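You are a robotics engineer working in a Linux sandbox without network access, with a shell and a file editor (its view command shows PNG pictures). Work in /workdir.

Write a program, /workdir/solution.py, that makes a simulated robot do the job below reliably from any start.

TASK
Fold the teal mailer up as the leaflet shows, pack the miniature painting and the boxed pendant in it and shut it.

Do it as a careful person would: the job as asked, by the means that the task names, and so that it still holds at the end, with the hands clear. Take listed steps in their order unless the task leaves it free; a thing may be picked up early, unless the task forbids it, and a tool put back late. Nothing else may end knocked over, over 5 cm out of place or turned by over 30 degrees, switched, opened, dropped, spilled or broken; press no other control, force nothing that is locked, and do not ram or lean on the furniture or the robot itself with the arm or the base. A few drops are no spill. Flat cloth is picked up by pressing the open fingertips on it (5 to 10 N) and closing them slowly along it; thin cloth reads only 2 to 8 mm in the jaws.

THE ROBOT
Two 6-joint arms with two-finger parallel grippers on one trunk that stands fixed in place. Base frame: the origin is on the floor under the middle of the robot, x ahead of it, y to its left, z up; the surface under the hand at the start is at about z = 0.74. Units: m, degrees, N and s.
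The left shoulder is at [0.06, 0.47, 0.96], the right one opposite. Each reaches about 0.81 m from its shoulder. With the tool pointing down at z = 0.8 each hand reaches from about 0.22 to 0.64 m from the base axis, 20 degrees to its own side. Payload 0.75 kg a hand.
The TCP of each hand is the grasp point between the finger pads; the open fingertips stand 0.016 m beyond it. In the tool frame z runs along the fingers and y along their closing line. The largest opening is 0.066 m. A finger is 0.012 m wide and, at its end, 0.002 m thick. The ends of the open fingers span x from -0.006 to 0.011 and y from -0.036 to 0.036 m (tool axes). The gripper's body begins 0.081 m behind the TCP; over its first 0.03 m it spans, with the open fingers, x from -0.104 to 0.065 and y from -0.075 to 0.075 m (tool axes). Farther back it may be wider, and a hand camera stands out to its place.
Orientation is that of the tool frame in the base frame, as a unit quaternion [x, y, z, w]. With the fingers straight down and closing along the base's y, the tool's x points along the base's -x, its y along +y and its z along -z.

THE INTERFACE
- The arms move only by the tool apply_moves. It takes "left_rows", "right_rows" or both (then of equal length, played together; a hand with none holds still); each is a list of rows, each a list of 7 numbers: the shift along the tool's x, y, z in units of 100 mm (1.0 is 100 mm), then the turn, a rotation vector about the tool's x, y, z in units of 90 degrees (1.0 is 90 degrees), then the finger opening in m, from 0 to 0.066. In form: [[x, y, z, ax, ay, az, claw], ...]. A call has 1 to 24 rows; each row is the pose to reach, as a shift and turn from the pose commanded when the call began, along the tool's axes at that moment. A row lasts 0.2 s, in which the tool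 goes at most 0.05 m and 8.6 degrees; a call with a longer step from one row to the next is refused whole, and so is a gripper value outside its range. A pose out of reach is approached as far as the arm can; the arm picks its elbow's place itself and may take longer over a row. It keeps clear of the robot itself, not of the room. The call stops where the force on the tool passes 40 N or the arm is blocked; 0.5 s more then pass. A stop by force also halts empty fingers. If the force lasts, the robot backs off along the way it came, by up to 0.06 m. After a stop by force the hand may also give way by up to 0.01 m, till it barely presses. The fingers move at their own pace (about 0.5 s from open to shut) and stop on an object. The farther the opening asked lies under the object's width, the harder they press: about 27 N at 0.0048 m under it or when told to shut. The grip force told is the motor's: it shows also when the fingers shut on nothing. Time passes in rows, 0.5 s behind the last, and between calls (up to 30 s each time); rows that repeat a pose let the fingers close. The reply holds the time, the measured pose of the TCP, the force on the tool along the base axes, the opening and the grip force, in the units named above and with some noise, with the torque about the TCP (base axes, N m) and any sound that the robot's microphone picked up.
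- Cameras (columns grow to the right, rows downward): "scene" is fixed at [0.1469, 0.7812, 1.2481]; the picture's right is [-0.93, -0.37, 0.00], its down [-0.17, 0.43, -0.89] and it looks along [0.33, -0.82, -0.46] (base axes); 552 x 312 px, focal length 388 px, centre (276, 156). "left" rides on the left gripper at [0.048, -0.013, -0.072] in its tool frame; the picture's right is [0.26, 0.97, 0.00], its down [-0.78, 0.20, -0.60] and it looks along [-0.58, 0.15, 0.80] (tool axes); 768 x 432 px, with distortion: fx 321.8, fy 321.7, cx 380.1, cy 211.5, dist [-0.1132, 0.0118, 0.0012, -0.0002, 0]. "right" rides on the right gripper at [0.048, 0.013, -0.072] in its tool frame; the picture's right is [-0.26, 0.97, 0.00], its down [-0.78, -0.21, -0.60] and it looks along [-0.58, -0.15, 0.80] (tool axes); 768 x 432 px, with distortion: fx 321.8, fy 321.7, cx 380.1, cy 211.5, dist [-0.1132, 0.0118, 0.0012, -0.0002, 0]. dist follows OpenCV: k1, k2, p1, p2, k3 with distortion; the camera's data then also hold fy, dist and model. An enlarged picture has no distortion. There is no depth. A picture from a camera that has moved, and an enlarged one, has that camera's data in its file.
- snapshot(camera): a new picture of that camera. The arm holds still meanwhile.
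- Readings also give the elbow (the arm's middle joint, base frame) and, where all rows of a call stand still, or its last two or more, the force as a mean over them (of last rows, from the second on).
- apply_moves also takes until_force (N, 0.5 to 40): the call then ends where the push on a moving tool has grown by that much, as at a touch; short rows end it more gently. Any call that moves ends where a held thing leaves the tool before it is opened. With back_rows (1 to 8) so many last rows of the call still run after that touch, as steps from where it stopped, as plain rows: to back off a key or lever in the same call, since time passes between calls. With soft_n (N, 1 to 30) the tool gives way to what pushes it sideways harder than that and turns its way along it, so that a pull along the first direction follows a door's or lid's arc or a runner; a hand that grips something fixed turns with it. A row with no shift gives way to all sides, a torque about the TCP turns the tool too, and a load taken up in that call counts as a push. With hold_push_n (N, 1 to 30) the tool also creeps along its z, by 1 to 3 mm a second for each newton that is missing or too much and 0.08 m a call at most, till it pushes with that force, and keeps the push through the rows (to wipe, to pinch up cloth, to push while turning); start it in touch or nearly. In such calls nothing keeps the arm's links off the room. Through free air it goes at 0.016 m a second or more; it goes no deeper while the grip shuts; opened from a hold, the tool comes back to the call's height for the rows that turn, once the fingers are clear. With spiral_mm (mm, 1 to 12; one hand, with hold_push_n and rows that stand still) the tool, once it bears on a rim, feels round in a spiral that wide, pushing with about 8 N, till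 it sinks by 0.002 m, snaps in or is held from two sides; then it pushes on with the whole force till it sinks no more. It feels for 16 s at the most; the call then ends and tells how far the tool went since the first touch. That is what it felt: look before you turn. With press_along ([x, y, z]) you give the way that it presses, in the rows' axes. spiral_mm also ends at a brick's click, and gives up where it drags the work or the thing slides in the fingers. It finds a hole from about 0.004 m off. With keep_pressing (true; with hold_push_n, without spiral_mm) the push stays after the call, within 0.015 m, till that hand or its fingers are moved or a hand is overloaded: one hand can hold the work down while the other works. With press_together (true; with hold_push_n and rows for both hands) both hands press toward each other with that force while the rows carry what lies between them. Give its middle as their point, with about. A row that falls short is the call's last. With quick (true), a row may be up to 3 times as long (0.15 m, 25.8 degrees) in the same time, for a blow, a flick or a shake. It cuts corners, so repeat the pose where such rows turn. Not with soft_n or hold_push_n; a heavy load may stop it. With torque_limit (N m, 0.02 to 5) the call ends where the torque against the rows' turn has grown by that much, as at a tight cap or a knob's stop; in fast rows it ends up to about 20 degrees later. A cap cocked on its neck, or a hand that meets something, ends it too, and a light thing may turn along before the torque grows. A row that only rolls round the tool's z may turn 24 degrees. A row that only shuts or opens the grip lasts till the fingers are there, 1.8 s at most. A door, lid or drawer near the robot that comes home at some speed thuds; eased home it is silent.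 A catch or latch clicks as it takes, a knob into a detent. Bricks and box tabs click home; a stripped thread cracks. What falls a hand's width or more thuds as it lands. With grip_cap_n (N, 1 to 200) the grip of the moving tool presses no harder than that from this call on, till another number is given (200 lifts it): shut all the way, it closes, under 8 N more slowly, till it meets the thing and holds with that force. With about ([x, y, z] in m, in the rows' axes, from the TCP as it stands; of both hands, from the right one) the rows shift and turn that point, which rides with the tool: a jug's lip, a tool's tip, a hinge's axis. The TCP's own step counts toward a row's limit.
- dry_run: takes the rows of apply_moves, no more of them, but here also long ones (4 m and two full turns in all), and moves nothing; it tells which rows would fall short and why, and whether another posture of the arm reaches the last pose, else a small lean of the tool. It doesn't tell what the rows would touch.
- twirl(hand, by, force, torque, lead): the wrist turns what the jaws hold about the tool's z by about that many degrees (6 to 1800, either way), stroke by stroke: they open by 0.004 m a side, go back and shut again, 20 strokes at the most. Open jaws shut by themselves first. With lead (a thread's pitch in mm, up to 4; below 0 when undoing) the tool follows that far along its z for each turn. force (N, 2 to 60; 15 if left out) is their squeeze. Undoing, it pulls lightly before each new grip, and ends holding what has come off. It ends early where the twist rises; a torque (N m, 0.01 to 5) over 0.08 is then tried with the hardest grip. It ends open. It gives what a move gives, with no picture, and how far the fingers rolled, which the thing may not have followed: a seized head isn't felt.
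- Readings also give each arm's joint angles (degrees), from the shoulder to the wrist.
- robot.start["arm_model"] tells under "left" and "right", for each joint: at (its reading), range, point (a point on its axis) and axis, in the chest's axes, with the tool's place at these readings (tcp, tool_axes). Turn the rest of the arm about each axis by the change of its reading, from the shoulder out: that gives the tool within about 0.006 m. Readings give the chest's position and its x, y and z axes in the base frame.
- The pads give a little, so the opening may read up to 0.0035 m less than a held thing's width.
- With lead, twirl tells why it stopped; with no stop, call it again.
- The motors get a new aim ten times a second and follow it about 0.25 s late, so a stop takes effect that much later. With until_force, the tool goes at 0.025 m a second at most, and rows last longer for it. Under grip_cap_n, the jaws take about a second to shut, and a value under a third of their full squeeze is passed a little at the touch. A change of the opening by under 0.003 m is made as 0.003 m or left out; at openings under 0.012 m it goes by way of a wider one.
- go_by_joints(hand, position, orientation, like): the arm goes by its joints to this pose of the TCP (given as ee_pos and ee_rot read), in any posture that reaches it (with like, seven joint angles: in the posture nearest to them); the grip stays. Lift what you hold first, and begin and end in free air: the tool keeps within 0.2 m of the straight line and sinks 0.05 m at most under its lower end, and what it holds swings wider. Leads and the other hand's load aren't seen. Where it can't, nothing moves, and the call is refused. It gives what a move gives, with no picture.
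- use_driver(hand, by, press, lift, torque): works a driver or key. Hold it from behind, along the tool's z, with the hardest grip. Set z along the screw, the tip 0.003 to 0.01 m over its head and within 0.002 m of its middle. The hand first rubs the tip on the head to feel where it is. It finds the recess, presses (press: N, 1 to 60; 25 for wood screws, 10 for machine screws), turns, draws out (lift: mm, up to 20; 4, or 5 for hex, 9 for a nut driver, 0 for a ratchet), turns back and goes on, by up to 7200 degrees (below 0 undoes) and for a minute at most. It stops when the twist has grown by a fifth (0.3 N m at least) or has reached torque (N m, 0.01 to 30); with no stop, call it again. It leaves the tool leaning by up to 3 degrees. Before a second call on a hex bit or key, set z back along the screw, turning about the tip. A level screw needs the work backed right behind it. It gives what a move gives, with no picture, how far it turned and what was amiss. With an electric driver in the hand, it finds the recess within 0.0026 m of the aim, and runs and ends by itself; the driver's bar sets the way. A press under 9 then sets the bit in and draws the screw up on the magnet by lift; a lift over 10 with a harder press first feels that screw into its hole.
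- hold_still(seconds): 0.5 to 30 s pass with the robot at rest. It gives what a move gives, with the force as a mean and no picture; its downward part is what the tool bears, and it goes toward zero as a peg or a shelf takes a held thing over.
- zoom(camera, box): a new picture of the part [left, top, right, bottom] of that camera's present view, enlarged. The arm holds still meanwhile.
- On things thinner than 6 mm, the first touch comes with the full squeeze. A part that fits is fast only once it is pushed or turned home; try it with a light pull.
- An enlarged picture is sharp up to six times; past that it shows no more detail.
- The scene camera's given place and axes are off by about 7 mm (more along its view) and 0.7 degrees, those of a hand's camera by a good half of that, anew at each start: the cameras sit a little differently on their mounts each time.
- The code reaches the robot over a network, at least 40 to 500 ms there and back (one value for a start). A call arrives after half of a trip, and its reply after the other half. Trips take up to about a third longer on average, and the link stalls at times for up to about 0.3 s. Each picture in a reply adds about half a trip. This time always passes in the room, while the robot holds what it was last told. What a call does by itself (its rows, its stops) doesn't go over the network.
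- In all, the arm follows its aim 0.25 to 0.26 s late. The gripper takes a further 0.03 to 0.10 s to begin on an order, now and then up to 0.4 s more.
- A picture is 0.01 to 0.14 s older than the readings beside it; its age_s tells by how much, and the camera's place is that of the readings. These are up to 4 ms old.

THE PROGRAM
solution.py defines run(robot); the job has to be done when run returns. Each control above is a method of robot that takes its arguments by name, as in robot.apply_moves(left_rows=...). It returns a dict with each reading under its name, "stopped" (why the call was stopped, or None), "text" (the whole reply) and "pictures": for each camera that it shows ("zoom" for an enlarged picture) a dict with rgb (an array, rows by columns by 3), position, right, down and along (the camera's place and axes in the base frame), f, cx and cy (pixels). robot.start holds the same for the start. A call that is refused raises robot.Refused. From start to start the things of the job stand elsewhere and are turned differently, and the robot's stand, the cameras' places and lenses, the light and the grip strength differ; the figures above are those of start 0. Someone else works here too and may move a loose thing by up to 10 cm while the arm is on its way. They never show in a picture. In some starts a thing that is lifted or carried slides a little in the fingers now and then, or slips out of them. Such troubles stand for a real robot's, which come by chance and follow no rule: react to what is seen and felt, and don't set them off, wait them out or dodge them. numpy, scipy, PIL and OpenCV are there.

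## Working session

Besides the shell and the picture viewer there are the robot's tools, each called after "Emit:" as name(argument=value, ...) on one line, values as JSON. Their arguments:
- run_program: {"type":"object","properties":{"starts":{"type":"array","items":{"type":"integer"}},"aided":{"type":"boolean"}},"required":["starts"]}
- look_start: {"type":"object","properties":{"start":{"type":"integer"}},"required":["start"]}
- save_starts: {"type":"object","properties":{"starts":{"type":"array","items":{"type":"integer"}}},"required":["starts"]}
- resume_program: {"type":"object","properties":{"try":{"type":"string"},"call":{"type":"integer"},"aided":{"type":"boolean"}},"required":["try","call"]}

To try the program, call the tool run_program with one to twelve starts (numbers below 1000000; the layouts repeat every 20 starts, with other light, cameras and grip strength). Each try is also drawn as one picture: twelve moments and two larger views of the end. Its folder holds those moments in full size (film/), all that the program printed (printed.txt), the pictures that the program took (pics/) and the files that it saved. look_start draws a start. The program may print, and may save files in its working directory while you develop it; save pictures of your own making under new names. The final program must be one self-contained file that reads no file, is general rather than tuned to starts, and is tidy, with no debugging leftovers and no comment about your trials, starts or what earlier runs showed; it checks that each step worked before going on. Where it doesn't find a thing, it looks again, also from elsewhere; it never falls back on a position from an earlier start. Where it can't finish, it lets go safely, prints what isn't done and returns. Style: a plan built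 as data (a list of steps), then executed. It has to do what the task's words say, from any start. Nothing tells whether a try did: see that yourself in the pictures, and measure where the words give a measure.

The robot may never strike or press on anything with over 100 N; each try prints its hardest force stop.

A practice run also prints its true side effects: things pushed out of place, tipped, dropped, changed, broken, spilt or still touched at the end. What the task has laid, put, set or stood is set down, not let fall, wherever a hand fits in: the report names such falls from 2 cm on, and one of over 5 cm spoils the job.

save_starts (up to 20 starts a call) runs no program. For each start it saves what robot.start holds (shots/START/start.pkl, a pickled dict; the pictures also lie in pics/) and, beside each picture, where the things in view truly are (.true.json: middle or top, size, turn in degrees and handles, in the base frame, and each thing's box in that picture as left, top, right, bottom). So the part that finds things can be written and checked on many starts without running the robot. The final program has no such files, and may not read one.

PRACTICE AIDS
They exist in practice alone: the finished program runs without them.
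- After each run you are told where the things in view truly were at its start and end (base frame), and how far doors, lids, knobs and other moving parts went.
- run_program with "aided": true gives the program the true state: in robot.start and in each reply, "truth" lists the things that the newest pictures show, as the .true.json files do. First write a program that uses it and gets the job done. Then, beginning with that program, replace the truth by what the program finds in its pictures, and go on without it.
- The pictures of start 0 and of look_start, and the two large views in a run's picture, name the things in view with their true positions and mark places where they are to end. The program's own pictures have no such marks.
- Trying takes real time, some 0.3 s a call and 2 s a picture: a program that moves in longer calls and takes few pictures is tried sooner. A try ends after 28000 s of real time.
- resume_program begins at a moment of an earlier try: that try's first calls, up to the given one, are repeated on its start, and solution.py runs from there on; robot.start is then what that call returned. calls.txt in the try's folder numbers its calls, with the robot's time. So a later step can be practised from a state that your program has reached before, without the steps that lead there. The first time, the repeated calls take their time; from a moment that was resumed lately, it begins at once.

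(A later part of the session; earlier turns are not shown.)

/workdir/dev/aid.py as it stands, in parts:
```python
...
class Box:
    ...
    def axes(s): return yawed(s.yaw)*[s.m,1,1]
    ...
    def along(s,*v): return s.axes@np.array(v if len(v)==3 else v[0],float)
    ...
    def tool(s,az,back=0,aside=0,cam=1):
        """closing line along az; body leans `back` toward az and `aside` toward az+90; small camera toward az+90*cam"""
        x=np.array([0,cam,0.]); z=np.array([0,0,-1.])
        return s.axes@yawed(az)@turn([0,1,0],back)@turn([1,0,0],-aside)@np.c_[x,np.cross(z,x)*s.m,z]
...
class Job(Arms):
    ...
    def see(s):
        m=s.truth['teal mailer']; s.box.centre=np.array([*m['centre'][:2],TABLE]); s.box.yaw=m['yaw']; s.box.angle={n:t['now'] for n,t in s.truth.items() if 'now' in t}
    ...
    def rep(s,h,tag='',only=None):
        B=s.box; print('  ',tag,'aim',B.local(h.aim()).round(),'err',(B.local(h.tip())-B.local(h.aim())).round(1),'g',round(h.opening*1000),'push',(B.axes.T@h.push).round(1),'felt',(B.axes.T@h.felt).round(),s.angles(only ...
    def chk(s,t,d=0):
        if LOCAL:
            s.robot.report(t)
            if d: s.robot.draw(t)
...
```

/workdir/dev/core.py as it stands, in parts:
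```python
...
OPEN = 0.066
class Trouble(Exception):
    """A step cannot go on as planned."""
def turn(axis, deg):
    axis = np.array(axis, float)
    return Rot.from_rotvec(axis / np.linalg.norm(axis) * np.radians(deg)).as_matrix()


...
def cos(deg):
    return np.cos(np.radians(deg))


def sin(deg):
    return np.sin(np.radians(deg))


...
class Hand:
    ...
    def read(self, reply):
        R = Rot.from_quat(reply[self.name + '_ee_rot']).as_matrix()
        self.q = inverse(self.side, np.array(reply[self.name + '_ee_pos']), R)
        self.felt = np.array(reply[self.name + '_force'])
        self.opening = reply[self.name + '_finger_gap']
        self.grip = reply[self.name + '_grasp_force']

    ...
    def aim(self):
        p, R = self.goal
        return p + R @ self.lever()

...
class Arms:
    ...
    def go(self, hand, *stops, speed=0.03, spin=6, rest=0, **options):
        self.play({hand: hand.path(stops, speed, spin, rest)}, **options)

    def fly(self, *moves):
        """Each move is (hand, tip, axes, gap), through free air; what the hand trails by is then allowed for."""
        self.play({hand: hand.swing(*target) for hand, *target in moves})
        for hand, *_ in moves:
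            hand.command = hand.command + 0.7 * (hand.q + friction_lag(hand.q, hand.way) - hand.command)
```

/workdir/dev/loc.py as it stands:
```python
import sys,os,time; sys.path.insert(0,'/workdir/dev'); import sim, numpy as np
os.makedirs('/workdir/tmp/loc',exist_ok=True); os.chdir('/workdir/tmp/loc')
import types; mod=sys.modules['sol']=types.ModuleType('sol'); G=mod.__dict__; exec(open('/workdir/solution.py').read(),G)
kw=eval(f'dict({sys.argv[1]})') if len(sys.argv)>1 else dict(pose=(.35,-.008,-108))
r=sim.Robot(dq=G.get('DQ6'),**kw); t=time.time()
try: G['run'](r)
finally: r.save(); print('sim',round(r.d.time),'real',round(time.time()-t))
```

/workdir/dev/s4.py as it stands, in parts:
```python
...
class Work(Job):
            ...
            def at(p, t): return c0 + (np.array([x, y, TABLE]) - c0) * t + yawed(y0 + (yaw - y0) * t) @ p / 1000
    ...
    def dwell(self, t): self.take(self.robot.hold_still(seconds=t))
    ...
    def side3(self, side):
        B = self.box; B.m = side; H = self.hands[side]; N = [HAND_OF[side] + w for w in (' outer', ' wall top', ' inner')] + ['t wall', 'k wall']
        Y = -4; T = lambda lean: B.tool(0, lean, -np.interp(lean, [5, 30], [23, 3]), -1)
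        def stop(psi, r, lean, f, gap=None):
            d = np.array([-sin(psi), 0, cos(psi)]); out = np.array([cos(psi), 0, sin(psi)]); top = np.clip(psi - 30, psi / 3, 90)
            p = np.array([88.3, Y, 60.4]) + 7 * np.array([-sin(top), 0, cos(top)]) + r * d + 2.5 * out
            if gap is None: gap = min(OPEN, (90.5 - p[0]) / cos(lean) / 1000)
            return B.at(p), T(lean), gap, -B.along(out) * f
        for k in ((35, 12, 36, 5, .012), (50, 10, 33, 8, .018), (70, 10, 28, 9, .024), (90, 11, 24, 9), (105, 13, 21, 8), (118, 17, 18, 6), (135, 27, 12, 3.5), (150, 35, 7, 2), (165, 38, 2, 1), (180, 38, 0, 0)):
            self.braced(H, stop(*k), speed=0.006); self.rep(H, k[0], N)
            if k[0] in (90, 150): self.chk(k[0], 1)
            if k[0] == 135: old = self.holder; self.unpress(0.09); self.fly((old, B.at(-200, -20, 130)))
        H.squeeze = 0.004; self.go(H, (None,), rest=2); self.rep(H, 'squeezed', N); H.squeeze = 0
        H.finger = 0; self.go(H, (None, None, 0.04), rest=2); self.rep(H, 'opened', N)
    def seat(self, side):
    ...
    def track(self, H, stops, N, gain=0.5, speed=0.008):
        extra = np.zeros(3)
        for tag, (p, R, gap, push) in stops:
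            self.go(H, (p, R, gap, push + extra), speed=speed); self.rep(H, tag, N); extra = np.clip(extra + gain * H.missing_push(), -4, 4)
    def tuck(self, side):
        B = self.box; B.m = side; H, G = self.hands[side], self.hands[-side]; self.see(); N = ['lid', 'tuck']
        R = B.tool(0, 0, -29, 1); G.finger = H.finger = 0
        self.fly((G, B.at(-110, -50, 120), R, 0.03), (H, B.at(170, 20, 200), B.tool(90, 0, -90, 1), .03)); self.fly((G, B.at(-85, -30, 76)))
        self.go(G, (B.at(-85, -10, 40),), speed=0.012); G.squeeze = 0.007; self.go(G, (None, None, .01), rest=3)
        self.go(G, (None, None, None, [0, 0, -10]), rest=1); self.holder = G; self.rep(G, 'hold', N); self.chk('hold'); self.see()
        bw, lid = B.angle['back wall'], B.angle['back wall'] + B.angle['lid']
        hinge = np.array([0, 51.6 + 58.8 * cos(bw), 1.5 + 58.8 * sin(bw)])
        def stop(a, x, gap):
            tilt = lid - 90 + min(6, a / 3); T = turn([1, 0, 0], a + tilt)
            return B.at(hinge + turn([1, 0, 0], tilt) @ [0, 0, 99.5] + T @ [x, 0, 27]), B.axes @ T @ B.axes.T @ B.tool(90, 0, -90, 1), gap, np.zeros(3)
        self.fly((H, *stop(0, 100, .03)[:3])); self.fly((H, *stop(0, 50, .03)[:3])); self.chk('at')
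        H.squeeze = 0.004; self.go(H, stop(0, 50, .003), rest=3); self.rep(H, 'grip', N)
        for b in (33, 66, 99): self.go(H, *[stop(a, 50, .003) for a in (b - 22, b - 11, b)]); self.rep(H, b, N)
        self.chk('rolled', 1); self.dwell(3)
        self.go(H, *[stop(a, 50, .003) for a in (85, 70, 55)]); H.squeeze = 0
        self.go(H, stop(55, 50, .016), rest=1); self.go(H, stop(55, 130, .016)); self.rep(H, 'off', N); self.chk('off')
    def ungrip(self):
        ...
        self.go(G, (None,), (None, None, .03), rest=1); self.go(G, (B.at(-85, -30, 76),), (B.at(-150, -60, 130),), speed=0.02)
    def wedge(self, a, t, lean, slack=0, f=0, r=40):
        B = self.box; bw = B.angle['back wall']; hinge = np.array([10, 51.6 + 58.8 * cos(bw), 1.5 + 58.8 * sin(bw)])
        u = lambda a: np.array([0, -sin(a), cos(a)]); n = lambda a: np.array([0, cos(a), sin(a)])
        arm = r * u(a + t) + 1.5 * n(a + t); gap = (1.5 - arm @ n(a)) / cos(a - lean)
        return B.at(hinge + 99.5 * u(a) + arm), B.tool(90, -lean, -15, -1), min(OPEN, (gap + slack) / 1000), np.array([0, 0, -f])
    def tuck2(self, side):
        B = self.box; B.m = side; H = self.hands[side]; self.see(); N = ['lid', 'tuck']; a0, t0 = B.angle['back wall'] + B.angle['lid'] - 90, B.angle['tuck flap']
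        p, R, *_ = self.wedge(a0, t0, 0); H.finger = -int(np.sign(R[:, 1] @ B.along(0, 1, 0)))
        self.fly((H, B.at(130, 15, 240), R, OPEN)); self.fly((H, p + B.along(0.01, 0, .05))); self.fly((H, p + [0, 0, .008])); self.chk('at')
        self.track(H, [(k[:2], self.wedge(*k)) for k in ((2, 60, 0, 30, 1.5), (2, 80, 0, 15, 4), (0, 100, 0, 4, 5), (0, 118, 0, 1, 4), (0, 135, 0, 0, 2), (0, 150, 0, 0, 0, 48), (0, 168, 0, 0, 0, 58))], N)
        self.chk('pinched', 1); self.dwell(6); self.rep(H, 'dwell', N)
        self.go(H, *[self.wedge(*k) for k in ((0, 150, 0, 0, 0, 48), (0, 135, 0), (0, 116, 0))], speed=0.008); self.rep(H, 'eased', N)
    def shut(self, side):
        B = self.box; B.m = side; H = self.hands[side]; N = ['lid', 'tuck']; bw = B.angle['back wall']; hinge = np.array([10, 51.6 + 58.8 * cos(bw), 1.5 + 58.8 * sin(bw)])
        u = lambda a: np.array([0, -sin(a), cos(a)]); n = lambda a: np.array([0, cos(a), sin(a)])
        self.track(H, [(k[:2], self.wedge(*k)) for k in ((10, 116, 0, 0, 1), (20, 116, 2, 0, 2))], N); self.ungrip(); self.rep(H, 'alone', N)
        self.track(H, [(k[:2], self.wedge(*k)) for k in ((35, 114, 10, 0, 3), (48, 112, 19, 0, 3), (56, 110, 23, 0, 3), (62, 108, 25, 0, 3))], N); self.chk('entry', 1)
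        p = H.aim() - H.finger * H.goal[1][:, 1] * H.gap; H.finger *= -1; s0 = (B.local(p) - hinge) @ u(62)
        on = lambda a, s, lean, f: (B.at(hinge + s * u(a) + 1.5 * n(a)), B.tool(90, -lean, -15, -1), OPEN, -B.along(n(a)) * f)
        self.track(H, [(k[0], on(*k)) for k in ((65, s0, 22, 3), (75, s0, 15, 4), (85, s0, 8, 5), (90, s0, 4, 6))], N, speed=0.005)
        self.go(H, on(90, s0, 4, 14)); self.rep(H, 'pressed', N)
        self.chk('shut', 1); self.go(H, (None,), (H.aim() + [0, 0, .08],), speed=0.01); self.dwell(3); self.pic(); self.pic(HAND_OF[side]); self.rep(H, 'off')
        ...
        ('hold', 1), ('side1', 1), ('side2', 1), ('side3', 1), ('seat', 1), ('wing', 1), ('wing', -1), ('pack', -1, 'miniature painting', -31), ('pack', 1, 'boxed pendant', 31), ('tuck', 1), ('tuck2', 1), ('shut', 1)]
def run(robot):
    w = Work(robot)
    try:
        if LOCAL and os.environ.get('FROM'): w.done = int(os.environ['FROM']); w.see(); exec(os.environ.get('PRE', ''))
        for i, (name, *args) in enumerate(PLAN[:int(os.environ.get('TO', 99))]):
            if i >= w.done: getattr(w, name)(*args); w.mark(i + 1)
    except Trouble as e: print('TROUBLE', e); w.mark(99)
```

```bash
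cd /workdir; python3 - <<'E'
s=open('dev/s4.py').read()
i=s.index("    def tuck(self, side):"); j=s.index("    def wedge(")
s=s[:i]+'''    def tuck(self, side):
        B = self.box; B.m = side; H, G = self.hands[side], self.hands[-side]; self.see(); N = ['lid', 'tuck']
        R = B.tool(90, 0, 63, 1); G.finger = H.finger = 0; P = B.tool(90, 0, -22, -1)
        self.fly((G, B.at(-130, -25, 110), R, 0.028), (H, B.at(150, 20, 250), P, .03)); self.fly((G, B.at(-79, -25, 78)))
        self.go(G, (B.at(-79, -25, 67),), speed=0.004); self.go(G, (None, None, None, [0, 0, -15]), rest=1); self.holder = G; self.rep(G, 'hold', N); self.chk('hold'); self.see()
        bw, lid = B.angle['back wall'], B.angle['back wall'] + B.angle['lid']
        hinge = np.array([0, 51.6 + 58.8 * cos(bw), 1.5 + 58.8 * sin(bw)])
        def stop(a, r, gap, down=0):
            tilt = lid - 90 + min(5, a / 3); T = turn([1, 0, 0], a + tilt)
            return B.at(hinge + turn([1, 0, 0], tilt) @ [0, 0, 99.5] + T @ [5 + (r - 22) * .4, 0, r]), B.axes @ T @ B.axes.T @ P, gap, np.array([0, 0, -down])
        self.fly((H, *stop(0, 75, .03)[:3])); self.fly((H, *stop(0, 22, .03)[:3])); self.chk('at')
        H.squeeze = 0.004; self.go(H, stop(0, 22, .003), rest=3); self.rep(H, 'grip', N)
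        for b in (30, 60, 87): self.go(H, *[stop(a, 22, .003, 4) for a in (b - 20, b - 10, b)]); self.rep(H, b, N)
        self.chk('rolled', 1); self.dwell(3)
        self.go(H, *[stop(a, 22, .003, 2) for a in (77, 67, 57)], stop(47, 22, .003)); H.squeeze = 0
        self.go(H, stop(47, 22, .02), rest=1); self.go(H, stop(47, 75, .02)); self.rep(H, 'off', N); self.chk('off')
'''+s[j:]
s=s.replace("self.fly((H, B.at(130, 15, 240), R, OPEN)); self.fly((H, p + B.along(0.01, 0, .05))); self.fly","self.fly((H, p + B.along(0.01, 0, .05), R, OPEN)); self.fly")
s=s.replace("((0, 150, 0, 0, 0, 48), (0, 135, 0), (0, 116, 0))], speed","((0, 150, 0, 0, 0, 48), (0, 140, 0, 0, 0, 44))], speed")
i=s.index("        self.track(H, [(k[:2], self.wedge(*k)) for k in ((10, 116"); j=s.index("        p = H.aim() - H.finger")
s=s[:i]+'''        self.track(H, [(k[:2], self.wedge(*k)) for k in ((10, 140, 3, 0, 1, 44), (20, 140, 8, 0, 2, 44))], N); G = self.holder; self.holder = None
        self.go(G, (None,), (G.aim() + B.along(-.06, 0, .05),)); self.rep(H, 'alone', N)
        self.track(H, [(k[:2], self.wedge(*k)) for k in ((32, 140, 16, 0, 3, 44), (45, 135, 24, 0, 3, 42), (56, 125, 27, 0, 3, 38), (66, 116, 27, 0, 3, 34))], N); self.chk('entry', 1)
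'''+s[j:]
s=s.replace("@ u(62)","@ u(66)").replace("((65, s0, 22, 3), (75, s0, 15, 4), (85, s0, 8, 5), (90, s0, 4, 6))","((68, s0, 14, 3), (77, s0, 8, 4), (85, s0, 4, 5), (90, s0, 2, 6))").replace("on(90, s0, 4, 14)","on(90, s0, 2, 14)")
open('dev/s4.py','w').write(s)
E
cat dev/core.py dev/aid.py dev/s4.py > solution.py
SOFT=.9 FROM=26 python3 dev/loc.py "pose=(.36,0,-91),items=((.36,.3,-91),(.36,-.3,-91)),angles={'front wall':88,'back wall':88,'ear':90,'outer wall':90,'wall top':90,'inner wall':90,'lid wing':93}" 2>&1 | sed 's/bw=88 fw=88 lbe=90 lfe=90 liw=90//; s/rbe=90 rfe=90 riw=90//; s/llw=93//; s/rlw=93//' | tail -48
```

```text
   hold aim [-79. -25.  67.] err [ 0.6 -0.7 -0.4] g 28 push [  0.   0. -15.] felt [ 1.  0. 14.] [360.   0.] y-91 t0  
    hold touch ['l:left wall top'] near [] 
    at touch ['l:left wall top'] near [] 
   grip aim [  5.  57. 182.] err [ 0.1 -0.1 -2.7] g 1 push [0. 0. 0.] felt [ 1. -2. -1.] [360.   0.] y-91 t0  
   30 aim [  5.  36. 178.] err [-1.2 -8.4 -8. ] g 3 push [ 0.  0. -4.] felt [-2.  0. -6.] [358.  -5.] y-92 t2  l=8  tf=23
   60 aim [  5.  28. 170.] err [-1.8 -6.1 -6.2] g 1 push [ 0.  0. -4.] felt [10. -6. 22.] [355. -11.] y-98 t3  l=11  tf=50
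   87 aim [  5.  26. 160.] err [-0.7 -1.9 -2. ] g 3 push [ 0.  0. -4.] felt [ 2. -1.  3.] [358. -11.] y-96 t0  l=10  tf=78
    rolled touch ['r:tuck flap', 'l:left wall top', 'r:lid'] near ['right cam|tuck flap 4', 'right cam|right lid wing 5'] 
   off aim [ 26. -10. 208.] err [-0.5 -0.3  2.8] g 20 push [0. 0. 0.] felt [0. 0. 0.] [340. -23.] y-105 t11   tf=41
    off touch ['r:tuck flap', 'l:left wall top', 'l:front wall'] near ['right cam|tuck flap 0', 'right cam|right lid wing 8', 'right rail|tuck flap 20'] 
== step 27 done, call 15, t 25 [340. -23.] y-105 t11 bw=92 fw=88 lbe=90 lfe=90 liw=89  low=89 lwt=88   row=89 rwt=88 tf=41
    at touch ['l:front wall', 'l:left wall top', 'r:tuck flap'] near [] 
   (2, 60) aim [ 10.  12. 180.] err [-0.3 -0.4  1.5] g 65 push [ 0.   0.  -1.5] felt [ 1. -0.  5.] [339. -21.] y-106 t8  l=12  tf=56
   (2, 80) aim [ 10.   7. 167.] err [ 1.8  0.4 -0.9] g 56 push [-0.3  0.1 -4.7] felt [ 2. -0.  5.] [341. -14.] y-105 t0  l=13  tf=58
   (0, 100) aim [ 10.  10. 154.] err [-1.5 -6.7  3.4] g 45 push [-1.4  0.4 -5.7] felt [ 4. -3. 10.] [344. -13.] y-104 t0  l=16  tf=73
   (0, 118) aim [ 10.  14. 142.] err [ -5.1 -11.5   4.6] g 39 push [-2.7  1.6 -6.6] felt [ 3. -4. 11.] [349. -12.] y-102 t0  l=21  tf=94
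   (0, 135) aim [ 10.  21. 133.] err [-4.2 -4.7  0.9] g 31 push [-2.7  3.  -6. ] felt [-1. -3.  6.] [350. -11.] y-101 t0  l=9  tf=129
   (0, 150) aim [ 10.  25. 119.] err [-2.   1.7  1.6] g 27 push [-0.6  2.9 -3.5] felt [-2. -2.  4.] [350. -11.] y-101 t0  l=5  tf=147
   (0, 168) aim [ 10.  36. 103.] err [ 2.4  6.4 -2.1] g 16 push [ 0.9  2.2 -3.3] felt [-2. -1.  3.] [350. -11.] y-101 t0  l=2  tf=168
    pinched touch ['l:front wall', 'r:tuck flap', 'l:left wall top', 'r:lid'] near ['right cam|lid 11', 'right cam|tuck flap 12', 'right cam|right lid wing 16'] 
   dwell aim [ 10.  36. 103.] err [ 2.5  6.3 -2.2] g 16 push [ 0.9  2.2 -3.3] felt [-1. -1.  3.] [350. -11.] y-101 t0  l=2  tf=168
   eased aim [ 10.  20. 127.] err [-1.1 -2.4 -0. ] g 32 push [0. 0. 0.] felt [-2.  0. -3.] [341. -16.] y-109 t10   tf=149
== step 28 done, call 26, t 43 [341. -16.] y-109 t10 bw=92 fw=88 lbe=90 lfe=90 liw=90  low=90 lwt=89   row=89 rwt=88 tf=149
   (10, 140) aim [ 10.   9. 121.] err [0.3 4.  2.9] g 32 push [ 0.  0. -1.] felt [-1.  1.  1.] [340. -17.] y-109 t10  l=4  tf=148
   (20, 140) aim [ 10.  -1. 113.] err [ 3.2 10.   1.9] g 33 push [-0.4 -0.3 -3.3] felt [1. 2. 3.] [339. -16.] y-110 t9  l=7 rlw=91 tf=147
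   alone aim [ 10.  -1. 113.] err [ 0.3 -2.3  0.8] g 32 push [-0.4 -0.3 -3.3] felt [ 0.  0. -0.] [330.  -6.] y-105 t6  l=4 rlw=92 tf=146
   (32, 140) aim [ 10. -10. 101.] err [ 1.7 -1.8 -2. ] g 33 push [ 0.  0. -3.] felt [-0.  0.  0.] [332.   5.] y-105 t7  l=7  tf=145
   (45, 135) aim [ 10. -22.  89.] err [ 1.2  0.2 -2.5] g 36 push [-1.   0.5 -2.8] felt [-0.  0.  1.] [328.   5.] y-104 t12  l=10 rlw=88 tf=142
   (56, 125) aim [ 10. -33.  78.] err [ 0.3  0.4 -0.6] g 40 push [-0.8  0.3 -1.6] felt [-0.  0.  2.] [318.   8.] y-104 t13  l=13 rlw=84 tf=135
   (66, 116) aim [ 10. -41.  67.] err [0.7 2.7 0.6] g 44 push [-0.6  0.2 -1.3] felt [0. 1. 2.] [311.  10.] y-104 t8  l=17 rlw=85 tf=128
    entry touch ['r:lid', 'r:tuck flap', 'l:left wall top', 'l:front wall', 'r:right lid wing'] near ['right cam|right lid wing -0', 'right rail|tuck flap 4', 'right rail|lid 4', 'right cam|tuck flap 9', 'right rail|right lid wing 9'] 
   68 aim [10. -5. 84.] err [ 0.7 -4.6 -2.1] g 66 push [ 0.  -1.1 -2.8] felt [0. 0. 0.] [277.  18.] y-105 t0  l=4  tf=100
   77 aim [10. -8. 75.] err [ 1.1 -1.5 -3. ] g 66 push [-0.7 -0.1 -3.6] felt [ 1. -0.  2.] [278.  18.] y-105 t0  l=4  tf=101
   85 aim [10. -9. 67.] err [-0.4  3.2  4.3] g 66 push [-0.3  0.4 -3.3] felt [ 2. -0.  9.] [278.  18.] y-105 t5  l=7  tf=103
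   90 aim [ 10. -10.  62.] err [-1.1  7.4  7.6] g 66 push [-1.6  0.8 -6.7] felt [ 4.  0. 15.] [280.  18.] y-105 t14  l=17  tf=107
   pressed aim [ 10. -10.  62.] err [-0.8  7.   6. ] g 66 push [  0.  -0. -14.] felt [ 0.  2. 21.] [280.  18.] y-105 t17  l=22  tf=110
    shut touch ['r:lid', 'r:tuck flap', 'r:right lid wing'] near ['right rail|tuck flap -0', 'right rail|lid 0', 'right cam|right lid wing 3', 'right rail|right lid wing 6', 'right cam|tuck flap 11'] 
   off aim [ 10. -10. 142.] err [1.  2.2 1.4] g 66 push [0. 0. 0.] felt [ 0. -0. -0.] [284.  14.] y-101 t0 bw=92 fw=88 lbe=90 lfe=90 liw=89  low=89 lwt=88 l=4   row=89 rwt=88 tf=99
== step 29 done, call 42, t 59 [284.  14.] y-101 t0 bw=92 fw=88 lbe=90 lfe=90 liw=89  low=89 lwt=88 l=4   row=89 rwt=88 tf=99
sim 59 real 7
```

```bash
cd /workdir; sed -i "s/enumerate(PLAN\[:int(os.environ.get('TO', 99))\])/enumerate(PLAN[:int(os.environ.get('TO', UPTO))])/; s/^def run(robot):/UPTO = 27\ndef run(robot):/" dev/s4.py; cat dev/core.py dev/aid.py dev/s4.py > solution.py; cp runs/038_start6/state17.pkl state.pkl
```

```text
(no output)
```

Emit:
resume_program(try="038_start6", call=208, aided=true)

```text
start 6: the program ran to its end; ended at 481 s after 56 calls; force stops 0; side effects: mailer right side is still touched; mailer right inner is still touched; picture: runs/039_start6/film.png
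truly, at the start (base frame, m): teal mailer middle [0.35, -0.008, 0.741], turned -108.0 degrees; miniature painting middle [0.365, 0.304, 0.748], turned -84.0 degrees; teal mailer inside top [0.354, -0.009, 0.743], turned -108.0 degrees; boxed pendant middle [0.338, -0.267, 0.749], turned -91.0 degrees; teal mailer right wall top middle [0.303, -0.152, 0.741], turned to -0.0 degrees (shut 90.0, open 0.0); teal mailer right outer wall middle [0.314, -0.12, 0.741], turned to -0.0 degrees (shut 90.0, open 0.0); teal mailer right inner wall middle [0.293, -0.182, 0.741], turned to -0.0 degrees (shut 90.0, open 0.0); teal mailer right back ear middle [0.392, -0.135, 0.741], turned to 0.0 degrees (shut 90.0, open 0.0); teal mailer right front ear middle [0.241, -0.085, 0.741], turned to -0.0 degrees (shut 90.0, open 0.0); teal mailer right lid wing middle [0.472, -0.152, 0.741], turned to 0.0 degrees (shut 90.0, open 0.0); teal mailer back wall middle [0.428, -0.034, 0.741], turned to -0.0 degrees (shut 90.0, open 0.0); teal mailer left front ear middle [0.308, 0.119, 0.741], turned to -0.0 degrees (shut 90.0, open 0.0); teal mailer front wall middle [0.274, 0.017, 0.741], turned to 0.0 degrees (shut 90.0, open 0.0); teal mailer left wall top middle [0.398, 0.135, 0.741], turned to -0.0 degrees (shut 90.0, open 0.0); teal mailer left inner wall middle [0.408, 0.165, 0.741], turned to -0.0 degrees (shut 90.0, open 0.0); teal mailer left outer wall middle [0.387, 0.104, 0.741], turned to -0.0 degrees (shut 90.0, open 0.0)
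truly, at the end (base frame, m): teal mailer middle [0.33, -0.21, 0.868], turned -93.0 degrees; miniature painting middle [0.365, 0.304, 0.748], turned -84.0 degrees; teal mailer inside top [0.333, -0.21, 0.87], turned -93.0 degrees; boxed pendant middle [0.338, -0.267, 0.749], turned -91.0 degrees; teal mailer right wall top middle [0.321, -0.294, 0.929], turned to 60.6 degrees (shut 90.0, open 0.0); teal mailer right inner wall middle [0.323, -0.291, 0.902], turned to 119.0 degrees (shut 90.0, open 0.0); teal mailer right outer wall middle [0.323, -0.297, 0.898], turned to 90.4 degrees (shut 90.0, open 0.0); teal mailer right front ear middle [0.294, -0.293, 0.895], turned to 90.0 degrees (shut 90.0, open 0.0); teal mailer right back ear middle [0.353, -0.296, 0.899], turned to 90.0 degrees (shut 90.0, open 0.0); teal mailer right lid wing middle [0.37, -0.309, 0.982], turned to 1.1 degrees (shut 90.0, open 0.0); teal mailer front wall middle [0.275, -0.207, 0.893], turned to 88.7 degrees (shut 90.0, open 0.0); teal mailer back wall middle [0.379, -0.212, 0.901], turned to 88.7 degrees (shut 90.0, open 0.0); teal mailer lid middle [0.375, -0.211, 0.981], turned to -0.6 degrees (shut 90.0, open 0.0); teal mailer left outer wall middle [0.331, -0.121, 0.896], turned to 89.5 degrees (shut 90.0, open 0.0); teal mailer left front ear middle [0.302, -0.123, 0.893], turned to 89.4 degrees (shut 90.0, open 0.0); teal mailer left inner wall middle [0.331, -0.128, 0.897], turned to 86.2 degrees (shut 90.0, open 0.0)
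truly, parts that move: teal mailer right wall top turns from 90 (shut) to 0 (open) degrees: -0 at the start, -0 to 98.2 on the way, 60.6 at the end; teal mailer right outer wall turns from 90 (shut) to 0 (open) degrees: -0 at the start, -0 to 90.4 on the way, 90.4 at the end; teal mailer right inner wall turns from 90 (shut) to 0 (open) degrees: -0 at the start, -0.1 to 123.9 on the way, 119 at the end; teal mailer right back ear turns from 90 (shut) to 0 (open) degrees: 0 at the start, 0 to 90.4 on the way, 90 at the end; teal mailer right front ear turns from 90 (shut) to 0 (open) degrees: -0 at the start, -0 to 90.2 on the way, 90 at the end; teal mailer right lid wing turns from 90 (shut) to 0 (open) degrees: 0 at the start, 0 to 1.2 on the way, 1.1 at the end; teal mailer back wall turns from 90 (shut) to 0 (open) degrees: -0 at the start, -0 to 88.7 on the way, 88.7 at the end; teal mailer left front ear turns from 90 (shut) to 0 (open) degrees: -0 at the start, -0 to 89.7 on the way, 89.4 at the end
ush [-5.1 -0.  -6.1] felt [ 6. -3.  6.] [363.   2.] y-91 t0 bw=88 fw=89 lwt=94 riw=35 row=90 rwt=17
   70 aim [75. -4. 72.] err [-1.7 -4.8 -2.1] g 24 push [-3.1 -0.  -8.5] felt [ 4. -2.  8.] [363.   2.] y-91 t0 bw=88 fw=89 lwt=94 riw=35 row=90 rwt=38
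   90 aim [71. -4. 66.] err [ 4.1 -4.7 -8.2] g 22 push [-0. -0. -9.] felt [ 5. -3.  6.] [363.   2.] y-91 t0 bw=88 fw=89 lwt=94 riw=31 row=86 rwt=88
   105 aim [68. -4. 61.] err [ 3.5 -2.9 -5. ] g 25 push [ 2.1  0.  -7.7] felt [ 4. -4.  8.] [363.   2.] y-91 t0 bw=88 fw=89 lwt=94 riw=35 row=85 rwt=86
   118 aim [65. -4. 55.] err [ 3.1 -1.3 -2.7] g 25 push [ 2.8 -0.  -5.3] felt [ 3. -4.  6.] [363.   2.] y-91 t0 bw=88 fw=89 lwt=94 riw=47 row=87 rwt=85
   135 aim [60. -4. 43.] err [ 3.9 -0.3 -2.4] g 30 push [ 2.5 -0.  -2.5] felt [ 4. -4.  5.] [363.   2.] y-91 t0 bw=88 fw=89 lwt=94 riw=48 row=89 rwt=98
   150 aim [62. -4. 31.] err [ 4.9  1.1 -1.1] g 30 push [ 1.7 -0.  -1. ] felt [ 5. -3.  5.] [363.  -6.] y-91 t0 bw=88 fw=89 lwt=94 riw=49 row=89 rwt=98
   165 aim [69. -4. 24.] err [2.5 1.7 1.3] g 22 push [ 1.   0.  -0.3] felt [ 7. -5.  6.] [363.  -4.] y-91 t0 bw=88 fw=89 lwt=94 riw=62 row=89 rwt=98
   180 aim [79. -4. 22.] err [-2.1  1.5  3.1] g 20 push [0. 0. 0.] felt [ 5. -3.  5.] [363.  -4.] y-91 t0 bw=88 fw=89 lwt=94 riw=67 row=89 rwt=95
   squeezed aim [79. -4. 22.] err [-2.1  1.5  3.1] g 20 push [0. 0. 0.] felt [ 5. -2.  6.] [363.  -4.] y-91 t0 bw=88 fw=89 lwt=94 riw=67 row=89 rwt=95
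   opened aim [85. -4. 22.] err [ 1.7  0.5 -0.6] g 41 push [0. 0. 0.] felt [ 7. -3.  3.] [362. -12.] y-90 t0 bw=88 fw=89 lwt=94 riw=55 row=88 rwt=93
== step 21 done, call 253, t 463 [362. -12.] y-90 t0 bw=88 fw=89 lbe=89 lfe=89 liw=86 low=90 lwt=94 rbe=89 rfe=89 riw=55 row=88 rwt=93
   on aim [ 83. -10.  64.] err [ 0.5 -0.2 -0.1] g 16 push [0. 0. 0.] felt [ 0. -0.  4.] [345. -37.] y-90 t9 bw=89 fw=89 lwt=94 riw=70 row=89 rwt=92
   14 aim [ 83. -10.  64.] err [  4.9  -5.1 -12.6] g 16 push [  0.   0. -14.] felt [-2.  1.  4.] [344. -39.] y-91 t5 bw=89 fw=89 lwt=94 riw=70 row=89 rwt=92
== step 22 done, call 258, t 471 [327. -59.] y-92 t10 bw=89 fw=89 lbe=89 lfe=89 liw=86 low=90 lwt=94 rbe=89 rfe=89 riw=94 row=89 rwt=77
NOTE ["left hand out of reach, approached as far as the arm can: row 2 (row 2: the arm would meet the robot's body; short by 0.005 m and 1.0 degrees)"]
TROUBLE a pose was out of reach
== step 99 done, call 264, t 481 [ 330. -210.] y-93 t5 bw=89 fw=89 lbe=89 lfe=89 liw=86 low=90 lwt=94 rbe=90 rfe=90 riw=119 row=90 rwt=61
```

```bash
cd /workdir; cut -c1-170 runs/039_start6/printed.txt | grep -v "NOTE \['taken" | sed 's/lbe=.. lfe=.. //; s/rbe=.. rfe=.. //' | head -90
```

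```text
NOTE ['2.01 times; it has an f, cx and cy of its own']
NOTE ['2.01 times; it has an f, cx and cy of its own']
   hold aim [-46. -10.   3.] err [ 0.3  0.4 -0.7] g 0 push [  0.   0. -22.] felt [-2.  0. 22.] [363.   1.] y-92 t0 bw=88 fw=88 liw=86 low=90 lwt=94 rbe=90 r
== step 18 done, call 216, t 407 [363.   1.] y-92 t0 bw=88 fw=88 liw=86 low=90 lwt=94 rbe=90 rfe=90
   caught aim [211. -26.  -1.] err [-0.9 -0.7  1. ] g 66 push [-9.  -0.3 -4. ] felt [13. -5. 11.] [363.   1.] y-92 t0 
   10 aim [210. -26.  10.] err [-1.4 -0.6 -2.1] g 66 push [-9.  -0.3  0. ] felt [ 5.  2. -7.] [363.   1.] y-92 t0 row=4
   20 aim [208. -26.  20.] err [-1.2 -0.6 -1.1] g 65 push [-9.  -0.3  0. ] felt [ 8. -0. -6.] [363.   1.] y-92 t0 riw=10 rwt=10
   30 aim [204. -26.  30.] err [-0.7 -0.5 -2.6] g 66 push [-8.2 -0.3  0. ] felt [ 9. -2. -4.] [363.   1.] y-92 t0 riw=14 rwt=14
   40 aim [198. -26.  39.] err [-4.7  0.3  0. ] g 65 push [-6.6 -0.2  0. ] felt [ 3.  1. -5.] [363.   1.] y-92 t0 riw=31 rwt=15
   50 aim [191. -26.  47.] err [-3.2  0.5 -0.2] g 64 push [-5.  -0.2  0. ] felt [ 3.  1. -5.] [363.   1.] y-92 t0 riw=35 row=4 rwt=15
== step 19 done, call 229, t 430 [363.   1.] y-92 t0 bw=88 fw=88 liw=86 low=90 lwt=94 riw=14
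   under aim [207.  -4.   6.] err [ 3.1 -0.9 -2.3] g 0 push [-1.  0.  0.] felt [ 7. -7.  4.] [363.   2.] y-92 t0 riw=13
   10 aim [203.  -4.  19.] err [ 2.8 -0.8 -2.3] g 0 push [-2.   0.   0.6] felt [ 2.  4. -6.] [363.   2.] y-92 t0 riw=21 rwt=4
   20 aim [195.  -4.  38.] err [ 0.7 -0.7 -1.6] g 0 push [-2.   0.   0.6] felt [-2.  5. -6.] [363.   2.] y-91 t0 riw=28 row=4 rwt=10
   40 aim [174.  -4.  70.] err [-0.9 -1.  -1. ] g 0 push [-2.   0.   0.6] felt [ 1.  1. -6.] [363.   2.] y-91 t0 riw=31 row=21 rwt=12
   60 aim [142.  -4.  90.] err [-0.2 -1.3 -0.6] g 0 push [-2.   0.   0.6] felt [ 2.  0. -4.] [363.   2.] y-91 t0 riw=40 row=35 rwt=15
   75 aim [115.  -4.  90.] err [ 0.4 -2.9 -0.9] g 0 push [-2.   0.   0.6] felt [ 5. -5.  1.] [363.   2.] y-91 t0 riw=27 row=63 rwt=8
   88 aim [94. -4. 81.] err [-0.3 -3.  -0.2] g 0 push [-2.   0.   0.6] felt [ 6. -4.  2.] [363.   2.] y-91 t0 riw=22 row=82 rwt=5
== step 20 done, call 239, t 445 [363.   2.] y-91 t0 bw=88 fw=89 liw=86 low=90 lwt=94 riw=22 row=82 rwt=5
   35 aim [82. -4. 79.] err [-1.2 -4.4 -1.5] g 12 push [-4.1  0.  -2.9] felt [ 6. -4.  5.] [363.   2.] y-91 t0 bw=88 fw=89 lwt=94 riw=26 row=90 rwt=9
   50 aim [80. -4. 75.] err [-1.7 -4.5 -1.8] g 18 push [-5.1 -0.  -6.1] felt [ 6. -3.  6.] [363.   2.] y-91 t0 bw=88 fw=89 lwt=94 riw=35 row=90 rwt=17
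   70 aim [75. -4. 72.] err [-1.7 -4.8 -2.1] g 24 push [-3.1 -0.  -8.5] felt [ 4. -2.  8.] [363.   2.] y-91 t0 bw=88 fw=89 lwt=94 riw=35 row=90 rwt=38
   90 aim [71. -4. 66.] err [ 4.1 -4.7 -8.2] g 22 push [-0. -0. -9.] felt [ 5. -3.  6.] [363.   2.] y-91 t0 bw=88 fw=89 lwt=94 riw=31 row=86 rwt=88
   105 aim [68. -4. 61.] err [ 3.5 -2.9 -5. ] g 25 push [ 2.1  0.  -7.7] felt [ 4. -4.  8.] [363.   2.] y-91 t0 bw=88 fw=89 lwt=94 riw=35 row=85 rwt=86
   118 aim [65. -4. 55.] err [ 3.1 -1.3 -2.7] g 25 push [ 2.8 -0.  -5.3] felt [ 3. -4.  6.] [363.   2.] y-91 t0 bw=88 fw=89 lwt=94 riw=47 row=87 rwt=85
   135 aim [60. -4. 43.] err [ 3.9 -0.3 -2.4] g 30 push [ 2.5 -0.  -2.5] felt [ 4. -4.  5.] [363.   2.] y-91 t0 bw=88 fw=89 lwt=94 riw=48 row=89 rwt=98
   150 aim [62. -4. 31.] err [ 4.9  1.1 -1.1] g 30 push [ 1.7 -0.  -1. ] felt [ 5. -3.  5.] [363.  -6.] y-91 t0 bw=88 fw=89 lwt=94 riw=49 row=89 rwt=98
   165 aim [69. -4. 24.] err [2.5 1.7 1.3] g 22 push [ 1.   0.  -0.3] felt [ 7. -5.  6.] [363.  -4.] y-91 t0 bw=88 fw=89 lwt=94 riw=62 row=89 rwt=98
   180 aim [79. -4. 22.] err [-2.1  1.5  3.1] g 20 push [0. 0. 0.] felt [ 5. -3.  5.] [363.  -4.] y-91 t0 bw=88 fw=89 lwt=94 riw=67 row=89 rwt=95
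   squeezed aim [79. -4. 22.] err [-2.1  1.5  3.1] g 20 push [0. 0. 0.] felt [ 5. -2.  6.] [363.  -4.] y-91 t0 bw=88 fw=89 lwt=94 riw=67 row=89 rwt=95
   opened aim [85. -4. 22.] err [ 1.7  0.5 -0.6] g 41 push [0. 0. 0.] felt [ 7. -3.  3.] [362. -12.] y-90 t0 bw=88 fw=89 lwt=94 riw=55 row=88 rwt=93
== step 21 done, call 253, t 463 [362. -12.] y-90 t0 bw=88 fw=89 liw=86 low=90 lwt=94 riw=55 row=88 rwt=93
   on aim [ 83. -10.  64.] err [ 0.5 -0.2 -0.1] g 16 push [0. 0. 0.] felt [ 0. -0.  4.] [345. -37.] y-90 t9 bw=89 fw=89 lwt=94 riw=70 row=89 rwt=92
   14 aim [ 83. -10.  64.] err [  4.9  -5.1 -12.6] g 16 push [  0.   0. -14.] felt [-2.  1.  4.] [344. -39.] y-91 t5 bw=89 fw=89 lwt=94 riw=70 row=89 rwt=92
== step 22 done, call 258, t 471 [327. -59.] y-92 t10 bw=89 fw=89 liw=86 low=90 lwt=94 riw=94 row=89 rwt=77
NOTE ["left hand out of reach, approached as far as the arm can: row 2 (row 2: the arm would meet the robot's body; short by 0.005 m and 1.0 degrees)"]
TROUBLE a pose was out of reach
== step 99 done, call 264, t 481 [ 330. -210.] y-93 t5 bw=89 fw=89 liw=86 low=90 lwt=94 riw=119 row=90 rwt=61
```

```bash
cd /workdir
python3 - <<'E'
s=open('dev/s4.py').read()
s=s.replace("(135, 27, 12, 3.5), (150, 35, 7, 2), (165, 38, 2, 1), (180, 38, 0, 0)):","(133, 30, 12, 3.5), (145, 42, 6, 2), (152, 50, 1, 1)):").replace("if k[0] in (90, 150)","if k[0] in (90, 152)").replace("if k[0] == 135:","if k[0] == 133:")
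i=s.index("        H.squeeze = 0.004; self.go(H, (None,), rest=2); self.rep(H, 'squeezed', N)"); j=s.index("        H.finger = 0; self.go(H, (None, None, 0.04)")
s=s[:i]+'''        H.finger *= -1; R = T(0)
        for k in range(6):
            self.go(H, (B.at(90, Y, 11 - min(k, 2)), R, 0.0), rest=3); self.rep(H, 'squeezed', N)
            if H.opening < .012: break
            self.go(H, (None, None, H.opening + .004), rest=1); self.rep(H, 'eased', N)
        else: raise Trouble('jam')
        H.gap = .01
'''+s[j:]
open('dev/s4.py','w').write(s)
E
cat dev/core.py dev/aid.py dev/s4.py > solution.py
```

```text
(no output)
```

Emit:
resume_program(try="038_start6", call=208, aided=true)

```text
start 6: the program ran to its end; ended at 641 s after 138 calls; force stops 0; side effects: mailer left roll is still touched; picture: runs/040_start6/film.png
truly, at the start (base frame, m): teal mailer middle [0.35, -0.008, 0.741], turned -108.0 degrees; miniature painting middle [0.365, 0.304, 0.748], turned -84.0 degrees; teal mailer inside top [0.354, -0.009, 0.743], turned -108.0 degrees; boxed pendant middle [0.338, -0.267, 0.749], turned -91.0 degrees; teal mailer right wall top middle [0.303, -0.152, 0.741], turned to -0.0 degrees (shut 90.0, open 0.0); teal mailer right outer wall middle [0.314, -0.12, 0.741], turned to -0.0 degrees (shut 90.0, open 0.0); teal mailer right inner wall middle [0.293, -0.182, 0.741], turned to -0.0 degrees (shut 90.0, open 0.0); teal mailer right back ear middle [0.392, -0.135, 0.741], turned to 0.0 degrees (shut 90.0, open 0.0); teal mailer right front ear middle [0.241, -0.085, 0.741], turned to -0.0 degrees (shut 90.0, open 0.0); teal mailer right lid wing middle [0.472, -0.152, 0.741], turned to 0.0 degrees (shut 90.0, open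 0.0); teal mailer back wall middle [0.428, -0.034, 0.741], turned to -0.0 degrees (shut 90.0, open 0.0); teal mailer left front ear middle [0.308, 0.119, 0.741], turned to -0.0 degrees (shut 90.0, open 0.0); teal mailer front wall middle [0.274, 0.017, 0.741], turned to 0.0 degrees (shut 90.0, open 0.0); teal mailer left wall top middle [0.398, 0.135, 0.741], turned to -0.0 degrees (shut 90.0, open 0.0); teal mailer left inner wall middle [0.408, 0.165, 0.741], turned to -0.0 degrees (shut 90.0, open 0.0); teal mailer left outer wall middle [0.387, 0.104, 0.741], turned to -0.0 degrees (shut 90.0, open 0.0)
truly, at the end (base frame, m): teal mailer middle [0.362, -0.012, 0.741], turned -92.0 degrees; miniature painting middle [0.365, 0.032, 0.751], turned -92.0 degrees; teal mailer inside top [0.366, -0.012, 0.743], turned -92.0 degrees; boxed pendant middle [0.367, -0.033, 0.752], turned -95.0 degrees; teal mailer left wall top middle [0.366, 0.073, 0.8], turned to 95.0 degrees (shut 90.0, open 0.0); teal mailer left front ear middle [0.336, 0.074, 0.77], turned to 89.5 degrees (shut 90.0, open 0.0); teal mailer left outer wall middle [0.366, 0.076, 0.771], turned to 89.8 degrees (shut 90.0, open 0.0); teal mailer left inner wall middle [0.366, 0.069, 0.771], turned to 84.3 degrees (shut 90.0, open 0.0); teal mailer left lid wing middle [0.397, 0.069, 0.85], turned to 74.7 degrees (shut 90.0, open 0.0); teal mailer tuck flap middle [0.394, -0.013, 0.917], turned to 48.9 degrees (shut 90.0, open 0.0); teal mailer left back ear middle [0.395, 0.072, 0.77], turned to 89.5 degrees (shut 90.0, open 0.0); teal mailer front wall middle [0.31, -0.01, 0.771], turned to 88.8 degrees (shut 90.0, open 0.0); teal mailer lid middle [0.414, -0.014, 0.85], turned to 0.9 degrees (shut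 90.0, open 0.0); teal mailer back wall middle [0.414, -0.014, 0.771], turned to 89.6 degrees (shut 90.0, open 0.0); teal mailer right lid wing middle [0.389, -0.096, 0.85], turned to 75.2 degrees (shut 90.0, open 0.0); teal mailer right inner wall middle [0.358, -0.117, 0.795], turned to 64.8 degrees (shut 90.0, open 0.0)
truly, parts that move: teal mailer right wall top turns from 90 (shut) to 0 (open) degrees: -0 at the start, -0 to 98.3 on the way, 57.5 at the end; teal mailer right outer wall turns from 90 (shut) to 0 (open) degrees: -0 at the start, -0 to 90.4 on the way, 40.3 at the end; teal mailer right inner wall turns from 90 (shut) to 0 (open) degrees: -0 at the start, -0.1 to 109.2 on the way, 64.8 at the end; teal mailer right back ear turns from 90 (shut) to 0 (open) degrees: 0 at the start, 0 to 90.4 on the way, 85.7 at the end; teal mailer right front ear turns from 90 (shut) to 0 (open) degrees: -0 at the start, -0 to 90.2 on the way, 88.8 at the end; teal mailer right lid wing turns from 90 (shut) to 0 (open) degrees: 0 at the start, 0 to 156.9 on the way, 75.2 at the end; teal mailer back wall turns from 90 (shut) to 0 (open) degrees: -0 at the start, -0 to 91.3 on the way, 89.6 at the end; teal mailer left front ear turns from 90 (shut) to 0 (open) degrees: -0 at the start, -0 to 89.5 on the way, 89.5 at the end
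4.  -0.1] g 46 push [-2.7  0.   0. ] felt [ 5. -7.  4.] [365.  -7.] y-93 t0 llw=122 rlw=75
   135 aim [ 47.  26. 112.] err [-1.9 -3.   0.1] g 34 push [-2.1  0.   0. ] felt [ 6. -7.  3.] [365.  -7.] y-93 t0 llw=138 l=-2 rlw=75
   pinched aim [ 24.  35. 112.] err [ 1.9 -0.2 -1.7] g 23 push [0. 0. 0.] felt [ 6. -7.  3.] [365.  -7.] y-93 t0 llw=157 rlw=75
   dwell aim [ 24.  35. 112.] err [ 0.1  0.2 -1.4] g 23 push [0. 0. 0.] felt [ 4. -5.  3.] [365.  -6.] y-93 t0 llw=157 rlw=75
   off aim [130.  -0. 125.] err [ 2.1  1.7 -0.2] g 64 push [0. 0. 0.] felt [-3.  6. -6.] [365.  -6.] y-93 t0 llw=74 l=-2 rlw=75
== step 24 done, call 302, t 564 [365.  -7.] y-93 t0 bw=88 fw=89 lbe=89 lfe=89 liw=88 llw=74 low=90 lwt=91 rbe=89 rfe=89 riw=62 rlw=75 row=51 rwt=57
   grip aim [-311.  -16.    6.] err [-0.2  0.   0.3] g 47 push [0. 0. 0.] felt [-2. -1.  4.] [365.  -7.] y-93 t0 
   down aim [-31.   3.   9.] err [ 1.7 -0.1  2.2] g 47 push [0. 0. 0.] felt [-8. -5.  4.] [365.  -7.] y-93 t0 
[-32.9548  -1.7271  11.    ] -2.0
== step 25 done, call 318, t 595 [363.  -3.] y-94 t0 bw=88 fw=89 lbe=89 lfe=89 liw=88 llw=74 low=90 lwt=91 rbe=89 rfe=89 riw=62 rlw=75 row=51 rwt=57
   grip aim [265.  -7.   6.] err [ 1.  1. -1.] g 51 push [0. 0. 0.] felt [ 1. -2.  6.] [363.  -3.] y-94 t0 
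   down aim [31.  3.  9.] err [-3.5  1.9  6.8] g 51 push [0. 0. 0.] felt [ 7. -4.  8.] [363.  -9.] y-93 t0 
[30.6455  6.1527 12.    ] -1.0
== step 26 done, call 332, t 615 [362. -12.] y-92 t0 bw=88 fw=89 lbe=89 lfe=89 liw=88 llw=75 low=90 lwt=91 rbe=86 rfe=89 riw=65 rlw=75 row=40 rwt=58
   hold aim [-79. -25.  67.] err [ 2.8  0.5 -1.3] g 27 push [  0.   0. -15.] felt [-1. -2. 15.] [362. -12.] y-92 t0 llw=75 rlw=75
   grip aim [  5.  59. 182.] err [-0.5 -1.3 -2.6] g 2 push [0. 0. 0.] felt [ 5. -6.  0.] [362. -12.] y-92 t0 llw=75 rlw=75
   30 aim [  5.  37. 178.] err [-1.7 -1.8 -1. ] g 2 push [ 0.  0. -4.] felt [-6.  3.  4.] [362. -12.] y-92 t0 llw=75 l=5 rlw=75 tf=26
   60 aim [  5.  29. 170.] err [-2.7  0.2 -0.3] g 2 push [ 0.  0. -4.] felt [-0. -1.  8.] [362. -12.] y-92 t0 llw=75 l=4 rlw=75 tf=60
   87 aim [  5.  27. 160.] err [-2.8  1.1 -0.2] g 2 push [ 0.  0. -4.] felt [ 6. -3.  6.] [362. -12.] y-92 t0 llw=75 l=3 rlw=75 tf=88
   off aim [ 26.  -8. 208.] err [-1.8  1.  -3.4] g 20 push [0. 0. 0.] felt [-7.  3. -3.] [362. -12.] y-92 t0 llw=75 rlw=75 tf=49
== step 27 done, call 346, t 641 [362. -12.] y-92 t0 bw=90 fw=89 lbe=90 lfe=90 liw=84 llw=75 low=90 lwt=95 rbe=86 rfe=89 riw=65 rlw=75 row=40 rwt=58 tf=49
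```

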